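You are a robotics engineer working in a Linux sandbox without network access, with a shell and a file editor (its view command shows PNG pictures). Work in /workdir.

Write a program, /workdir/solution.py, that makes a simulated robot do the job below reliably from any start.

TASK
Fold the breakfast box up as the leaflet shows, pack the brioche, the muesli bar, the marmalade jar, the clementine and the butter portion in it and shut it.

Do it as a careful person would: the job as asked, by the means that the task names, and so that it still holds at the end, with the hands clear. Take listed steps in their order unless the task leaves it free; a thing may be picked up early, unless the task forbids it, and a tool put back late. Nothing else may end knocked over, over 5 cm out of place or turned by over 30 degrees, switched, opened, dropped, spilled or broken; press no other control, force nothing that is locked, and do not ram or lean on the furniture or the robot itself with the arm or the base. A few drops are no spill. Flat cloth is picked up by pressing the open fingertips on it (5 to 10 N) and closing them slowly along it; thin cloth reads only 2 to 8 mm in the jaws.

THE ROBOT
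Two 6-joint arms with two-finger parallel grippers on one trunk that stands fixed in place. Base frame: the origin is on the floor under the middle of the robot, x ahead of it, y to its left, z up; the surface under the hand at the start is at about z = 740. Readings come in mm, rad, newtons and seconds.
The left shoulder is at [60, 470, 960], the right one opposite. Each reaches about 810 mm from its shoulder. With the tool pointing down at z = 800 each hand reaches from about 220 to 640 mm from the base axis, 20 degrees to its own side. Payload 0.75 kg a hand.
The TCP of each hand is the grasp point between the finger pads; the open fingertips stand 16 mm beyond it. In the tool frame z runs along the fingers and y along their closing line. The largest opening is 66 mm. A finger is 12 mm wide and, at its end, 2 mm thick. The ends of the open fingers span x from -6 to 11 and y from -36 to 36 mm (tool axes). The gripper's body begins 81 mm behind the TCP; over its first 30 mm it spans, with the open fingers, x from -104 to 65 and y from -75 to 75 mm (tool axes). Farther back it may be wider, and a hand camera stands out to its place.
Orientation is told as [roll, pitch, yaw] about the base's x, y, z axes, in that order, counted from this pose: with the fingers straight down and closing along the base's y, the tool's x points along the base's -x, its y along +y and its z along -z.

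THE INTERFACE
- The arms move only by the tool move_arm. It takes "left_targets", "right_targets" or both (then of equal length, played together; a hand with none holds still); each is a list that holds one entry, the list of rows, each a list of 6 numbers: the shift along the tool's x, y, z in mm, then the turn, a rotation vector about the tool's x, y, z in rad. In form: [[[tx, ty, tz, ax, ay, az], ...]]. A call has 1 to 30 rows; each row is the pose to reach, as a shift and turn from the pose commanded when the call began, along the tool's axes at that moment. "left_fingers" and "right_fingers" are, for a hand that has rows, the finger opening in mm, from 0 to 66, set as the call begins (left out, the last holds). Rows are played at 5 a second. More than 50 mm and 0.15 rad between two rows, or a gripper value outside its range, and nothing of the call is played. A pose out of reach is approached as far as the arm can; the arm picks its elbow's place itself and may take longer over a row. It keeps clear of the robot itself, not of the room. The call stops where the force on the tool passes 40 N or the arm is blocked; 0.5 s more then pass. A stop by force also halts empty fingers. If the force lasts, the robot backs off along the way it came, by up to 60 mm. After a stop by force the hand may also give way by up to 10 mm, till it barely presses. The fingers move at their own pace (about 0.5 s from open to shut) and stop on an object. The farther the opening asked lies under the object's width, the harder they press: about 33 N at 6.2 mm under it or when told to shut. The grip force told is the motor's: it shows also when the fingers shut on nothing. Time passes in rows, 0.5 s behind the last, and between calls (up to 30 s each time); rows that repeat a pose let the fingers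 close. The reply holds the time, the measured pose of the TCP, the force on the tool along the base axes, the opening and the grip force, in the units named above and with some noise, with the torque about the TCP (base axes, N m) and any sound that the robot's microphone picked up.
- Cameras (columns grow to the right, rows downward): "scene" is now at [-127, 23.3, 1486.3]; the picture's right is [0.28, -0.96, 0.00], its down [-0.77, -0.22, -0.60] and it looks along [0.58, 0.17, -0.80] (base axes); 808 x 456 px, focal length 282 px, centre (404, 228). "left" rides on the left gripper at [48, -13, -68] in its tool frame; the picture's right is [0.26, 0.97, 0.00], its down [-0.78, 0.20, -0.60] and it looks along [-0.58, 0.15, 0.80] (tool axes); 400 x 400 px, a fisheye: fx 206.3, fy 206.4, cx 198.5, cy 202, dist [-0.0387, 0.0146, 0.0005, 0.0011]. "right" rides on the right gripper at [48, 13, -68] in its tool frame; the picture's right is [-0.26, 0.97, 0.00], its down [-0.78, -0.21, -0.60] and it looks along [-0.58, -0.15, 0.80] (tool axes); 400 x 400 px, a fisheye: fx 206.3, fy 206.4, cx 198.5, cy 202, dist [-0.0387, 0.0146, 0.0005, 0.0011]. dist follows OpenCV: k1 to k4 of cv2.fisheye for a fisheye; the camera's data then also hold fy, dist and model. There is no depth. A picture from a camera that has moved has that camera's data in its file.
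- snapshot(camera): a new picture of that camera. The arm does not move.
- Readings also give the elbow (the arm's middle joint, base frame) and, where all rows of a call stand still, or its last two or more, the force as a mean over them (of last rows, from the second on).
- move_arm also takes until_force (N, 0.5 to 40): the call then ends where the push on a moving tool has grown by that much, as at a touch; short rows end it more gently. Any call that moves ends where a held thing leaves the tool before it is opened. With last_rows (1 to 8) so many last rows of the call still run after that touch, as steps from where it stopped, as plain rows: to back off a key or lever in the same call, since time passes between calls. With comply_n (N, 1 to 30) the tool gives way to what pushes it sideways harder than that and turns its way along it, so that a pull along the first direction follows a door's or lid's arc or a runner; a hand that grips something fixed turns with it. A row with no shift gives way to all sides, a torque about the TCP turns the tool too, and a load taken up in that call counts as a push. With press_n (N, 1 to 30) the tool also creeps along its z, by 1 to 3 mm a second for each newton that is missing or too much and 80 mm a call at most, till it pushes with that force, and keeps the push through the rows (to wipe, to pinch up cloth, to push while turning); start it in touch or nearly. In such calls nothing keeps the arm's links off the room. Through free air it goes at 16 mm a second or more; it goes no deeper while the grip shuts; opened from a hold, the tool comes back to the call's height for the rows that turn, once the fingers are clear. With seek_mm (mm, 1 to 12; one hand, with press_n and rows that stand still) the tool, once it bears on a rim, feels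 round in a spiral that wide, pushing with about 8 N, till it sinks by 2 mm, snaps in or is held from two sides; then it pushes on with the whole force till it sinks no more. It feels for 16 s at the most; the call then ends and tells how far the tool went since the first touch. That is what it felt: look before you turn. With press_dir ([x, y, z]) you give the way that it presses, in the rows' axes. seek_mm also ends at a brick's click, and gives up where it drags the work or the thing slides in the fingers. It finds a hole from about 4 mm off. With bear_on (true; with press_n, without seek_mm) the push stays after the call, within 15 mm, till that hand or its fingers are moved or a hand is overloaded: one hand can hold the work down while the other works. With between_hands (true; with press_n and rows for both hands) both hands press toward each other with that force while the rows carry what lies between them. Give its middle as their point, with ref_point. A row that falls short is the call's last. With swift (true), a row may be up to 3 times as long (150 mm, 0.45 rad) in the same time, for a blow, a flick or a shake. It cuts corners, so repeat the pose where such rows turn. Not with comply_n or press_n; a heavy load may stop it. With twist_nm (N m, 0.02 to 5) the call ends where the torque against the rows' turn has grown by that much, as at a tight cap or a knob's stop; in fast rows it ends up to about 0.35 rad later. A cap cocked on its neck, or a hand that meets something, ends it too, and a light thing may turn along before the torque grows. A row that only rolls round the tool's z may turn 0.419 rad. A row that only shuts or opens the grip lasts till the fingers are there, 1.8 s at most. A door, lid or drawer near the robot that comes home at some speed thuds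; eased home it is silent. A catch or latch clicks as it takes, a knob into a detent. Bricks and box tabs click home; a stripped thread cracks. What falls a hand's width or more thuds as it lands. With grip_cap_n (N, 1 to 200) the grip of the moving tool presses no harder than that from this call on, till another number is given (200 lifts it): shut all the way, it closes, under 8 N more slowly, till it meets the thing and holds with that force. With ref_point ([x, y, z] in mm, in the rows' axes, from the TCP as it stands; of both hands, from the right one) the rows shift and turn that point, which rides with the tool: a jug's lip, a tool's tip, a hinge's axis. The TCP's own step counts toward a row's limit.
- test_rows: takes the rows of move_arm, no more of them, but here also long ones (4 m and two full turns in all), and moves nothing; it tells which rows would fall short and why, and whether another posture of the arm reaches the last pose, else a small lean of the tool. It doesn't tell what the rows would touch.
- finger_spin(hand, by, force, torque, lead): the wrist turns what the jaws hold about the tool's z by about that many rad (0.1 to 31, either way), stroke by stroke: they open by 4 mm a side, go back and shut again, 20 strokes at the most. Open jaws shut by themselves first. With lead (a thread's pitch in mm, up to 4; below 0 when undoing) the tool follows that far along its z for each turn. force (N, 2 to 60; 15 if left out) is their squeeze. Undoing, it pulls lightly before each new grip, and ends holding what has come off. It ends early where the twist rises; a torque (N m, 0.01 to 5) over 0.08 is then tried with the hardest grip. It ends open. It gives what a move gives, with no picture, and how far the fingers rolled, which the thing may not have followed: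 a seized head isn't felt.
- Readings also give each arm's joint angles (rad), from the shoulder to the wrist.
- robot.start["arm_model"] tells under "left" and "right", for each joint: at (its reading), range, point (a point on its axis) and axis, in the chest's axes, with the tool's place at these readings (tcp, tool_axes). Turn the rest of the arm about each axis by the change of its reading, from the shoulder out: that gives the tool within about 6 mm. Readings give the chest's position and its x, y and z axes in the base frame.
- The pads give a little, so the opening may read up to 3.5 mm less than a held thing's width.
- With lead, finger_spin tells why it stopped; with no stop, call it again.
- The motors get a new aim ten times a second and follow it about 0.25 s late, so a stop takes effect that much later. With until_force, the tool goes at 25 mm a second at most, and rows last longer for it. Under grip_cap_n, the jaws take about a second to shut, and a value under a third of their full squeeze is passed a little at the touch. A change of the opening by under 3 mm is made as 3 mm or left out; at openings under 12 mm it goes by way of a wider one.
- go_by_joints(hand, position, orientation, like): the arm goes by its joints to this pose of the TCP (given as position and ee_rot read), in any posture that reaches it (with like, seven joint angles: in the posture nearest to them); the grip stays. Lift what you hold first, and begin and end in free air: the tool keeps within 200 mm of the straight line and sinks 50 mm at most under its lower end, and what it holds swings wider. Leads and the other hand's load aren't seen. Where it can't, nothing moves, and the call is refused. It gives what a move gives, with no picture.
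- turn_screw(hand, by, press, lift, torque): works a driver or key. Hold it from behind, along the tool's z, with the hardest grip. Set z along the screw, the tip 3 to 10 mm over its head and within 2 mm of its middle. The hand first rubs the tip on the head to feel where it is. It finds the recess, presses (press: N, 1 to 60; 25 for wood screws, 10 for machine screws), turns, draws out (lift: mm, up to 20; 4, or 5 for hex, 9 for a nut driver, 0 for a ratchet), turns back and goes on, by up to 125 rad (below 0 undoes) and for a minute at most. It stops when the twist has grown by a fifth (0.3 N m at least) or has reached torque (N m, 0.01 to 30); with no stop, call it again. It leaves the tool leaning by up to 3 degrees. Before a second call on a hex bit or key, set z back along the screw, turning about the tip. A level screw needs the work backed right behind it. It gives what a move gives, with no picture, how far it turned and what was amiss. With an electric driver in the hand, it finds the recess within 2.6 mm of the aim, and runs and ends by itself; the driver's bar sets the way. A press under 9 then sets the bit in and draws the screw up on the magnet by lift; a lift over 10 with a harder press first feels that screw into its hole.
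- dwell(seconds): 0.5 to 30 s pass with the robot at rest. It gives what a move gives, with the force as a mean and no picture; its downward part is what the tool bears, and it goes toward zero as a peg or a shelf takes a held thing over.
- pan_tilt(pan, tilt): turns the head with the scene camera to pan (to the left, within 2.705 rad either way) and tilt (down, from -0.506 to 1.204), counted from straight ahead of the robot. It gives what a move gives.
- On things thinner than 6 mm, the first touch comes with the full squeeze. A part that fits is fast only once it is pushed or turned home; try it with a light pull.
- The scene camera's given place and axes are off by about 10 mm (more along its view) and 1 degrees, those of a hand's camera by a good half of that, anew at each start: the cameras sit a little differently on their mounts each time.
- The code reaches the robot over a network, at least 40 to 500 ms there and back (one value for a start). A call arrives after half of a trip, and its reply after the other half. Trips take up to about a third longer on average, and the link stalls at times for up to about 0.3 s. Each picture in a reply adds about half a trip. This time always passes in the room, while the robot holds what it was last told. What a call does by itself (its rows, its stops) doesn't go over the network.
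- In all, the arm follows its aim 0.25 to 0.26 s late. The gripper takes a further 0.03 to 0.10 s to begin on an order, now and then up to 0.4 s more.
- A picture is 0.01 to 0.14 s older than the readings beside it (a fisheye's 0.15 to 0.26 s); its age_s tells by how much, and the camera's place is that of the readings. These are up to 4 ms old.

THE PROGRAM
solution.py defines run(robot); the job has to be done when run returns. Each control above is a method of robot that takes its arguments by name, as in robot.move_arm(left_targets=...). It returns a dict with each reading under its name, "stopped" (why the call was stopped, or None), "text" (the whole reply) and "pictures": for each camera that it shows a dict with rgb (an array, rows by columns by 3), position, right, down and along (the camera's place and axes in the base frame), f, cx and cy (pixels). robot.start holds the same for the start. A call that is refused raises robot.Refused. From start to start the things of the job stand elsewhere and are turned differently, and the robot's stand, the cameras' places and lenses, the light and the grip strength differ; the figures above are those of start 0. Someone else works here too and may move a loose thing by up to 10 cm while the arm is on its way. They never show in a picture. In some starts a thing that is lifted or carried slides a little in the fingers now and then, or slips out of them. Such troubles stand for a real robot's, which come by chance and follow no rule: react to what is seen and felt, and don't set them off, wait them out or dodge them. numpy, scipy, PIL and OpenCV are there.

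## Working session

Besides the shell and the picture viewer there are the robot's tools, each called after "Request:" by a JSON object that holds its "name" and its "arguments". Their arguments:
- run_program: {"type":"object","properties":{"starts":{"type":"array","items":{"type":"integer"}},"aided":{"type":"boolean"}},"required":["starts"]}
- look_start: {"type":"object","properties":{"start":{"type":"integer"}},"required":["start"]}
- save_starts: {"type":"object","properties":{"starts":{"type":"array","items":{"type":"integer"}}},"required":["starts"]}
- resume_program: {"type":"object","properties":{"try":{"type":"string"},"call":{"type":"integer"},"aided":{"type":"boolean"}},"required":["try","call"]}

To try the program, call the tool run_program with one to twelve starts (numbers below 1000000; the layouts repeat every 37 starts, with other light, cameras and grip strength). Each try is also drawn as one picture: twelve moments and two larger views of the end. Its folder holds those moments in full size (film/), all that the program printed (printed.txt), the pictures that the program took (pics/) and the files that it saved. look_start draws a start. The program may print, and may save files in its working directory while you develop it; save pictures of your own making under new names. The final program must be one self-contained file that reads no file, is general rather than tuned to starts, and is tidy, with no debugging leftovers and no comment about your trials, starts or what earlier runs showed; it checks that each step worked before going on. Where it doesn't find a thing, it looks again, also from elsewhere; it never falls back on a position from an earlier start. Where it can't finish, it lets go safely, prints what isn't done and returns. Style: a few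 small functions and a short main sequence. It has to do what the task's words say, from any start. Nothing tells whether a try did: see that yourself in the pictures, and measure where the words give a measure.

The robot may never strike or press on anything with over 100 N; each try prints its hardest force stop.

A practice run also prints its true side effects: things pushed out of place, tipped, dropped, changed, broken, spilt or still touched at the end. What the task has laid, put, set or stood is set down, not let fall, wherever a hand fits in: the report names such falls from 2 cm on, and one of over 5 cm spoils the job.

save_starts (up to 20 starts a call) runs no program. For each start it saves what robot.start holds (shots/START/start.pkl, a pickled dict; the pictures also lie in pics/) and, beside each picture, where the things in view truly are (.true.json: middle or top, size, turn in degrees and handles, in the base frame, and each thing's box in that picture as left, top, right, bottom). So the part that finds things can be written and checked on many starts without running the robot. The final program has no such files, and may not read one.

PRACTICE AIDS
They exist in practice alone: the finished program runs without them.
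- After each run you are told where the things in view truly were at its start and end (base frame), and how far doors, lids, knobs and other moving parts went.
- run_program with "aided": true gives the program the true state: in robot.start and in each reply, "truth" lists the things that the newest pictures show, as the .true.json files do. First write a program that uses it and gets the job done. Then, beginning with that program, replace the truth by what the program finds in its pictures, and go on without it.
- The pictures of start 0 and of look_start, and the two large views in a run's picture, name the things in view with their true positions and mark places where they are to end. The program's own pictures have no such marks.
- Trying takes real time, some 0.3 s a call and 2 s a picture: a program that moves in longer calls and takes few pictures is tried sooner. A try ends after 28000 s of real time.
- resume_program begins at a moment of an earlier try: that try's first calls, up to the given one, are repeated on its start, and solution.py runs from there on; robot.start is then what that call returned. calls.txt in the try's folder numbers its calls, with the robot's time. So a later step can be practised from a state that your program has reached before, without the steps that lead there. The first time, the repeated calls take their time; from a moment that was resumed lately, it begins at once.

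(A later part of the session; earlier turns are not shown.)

View /workdir/view/a.png

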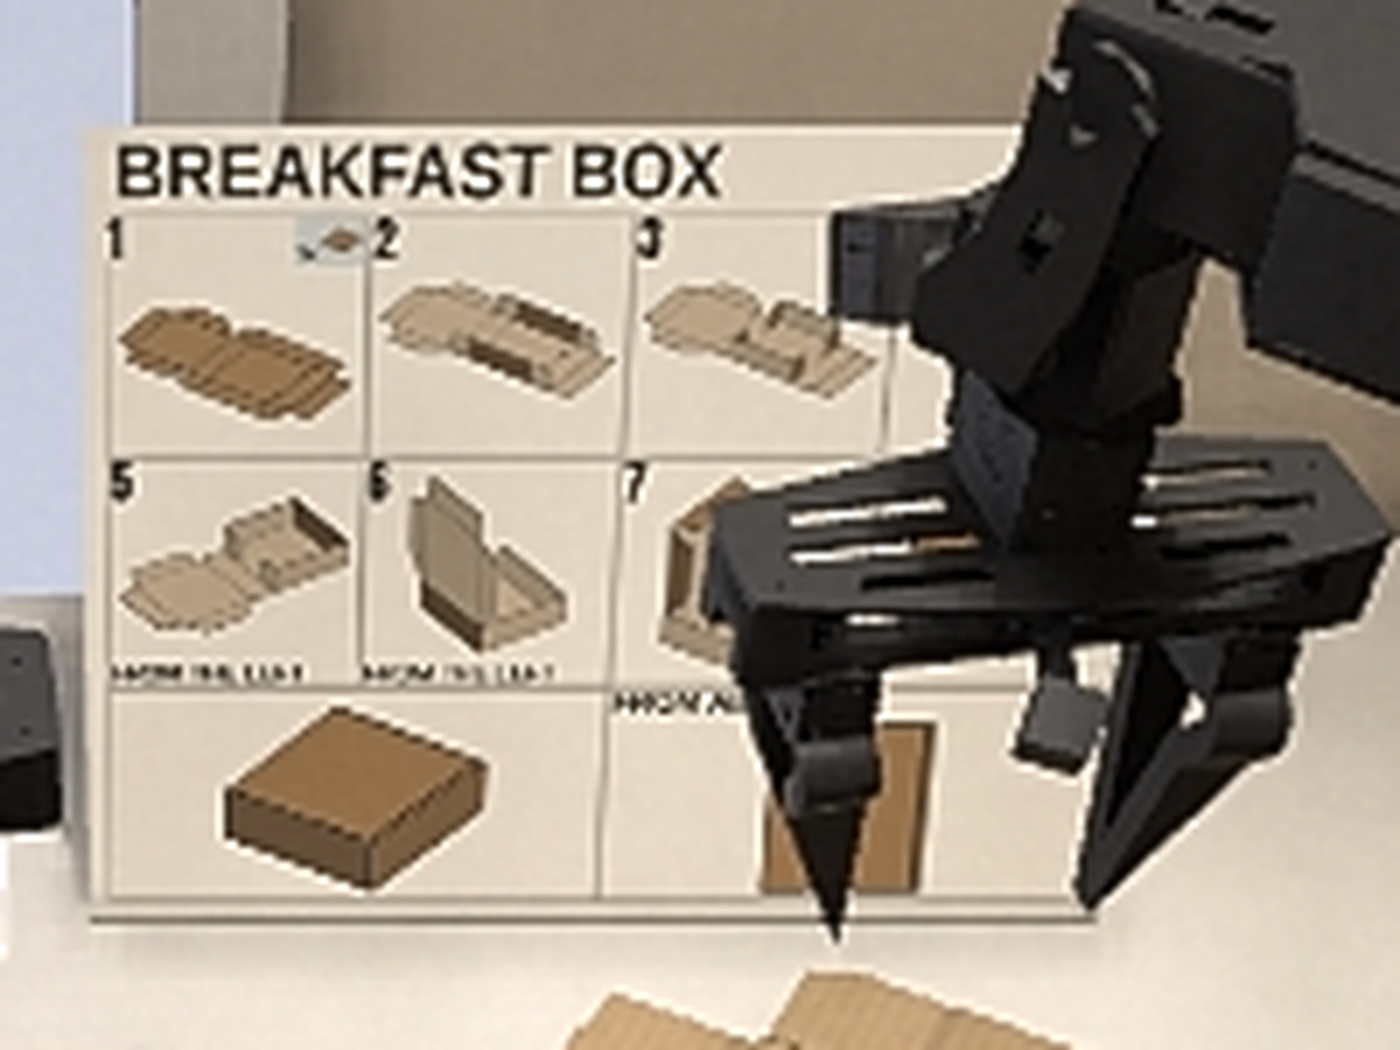

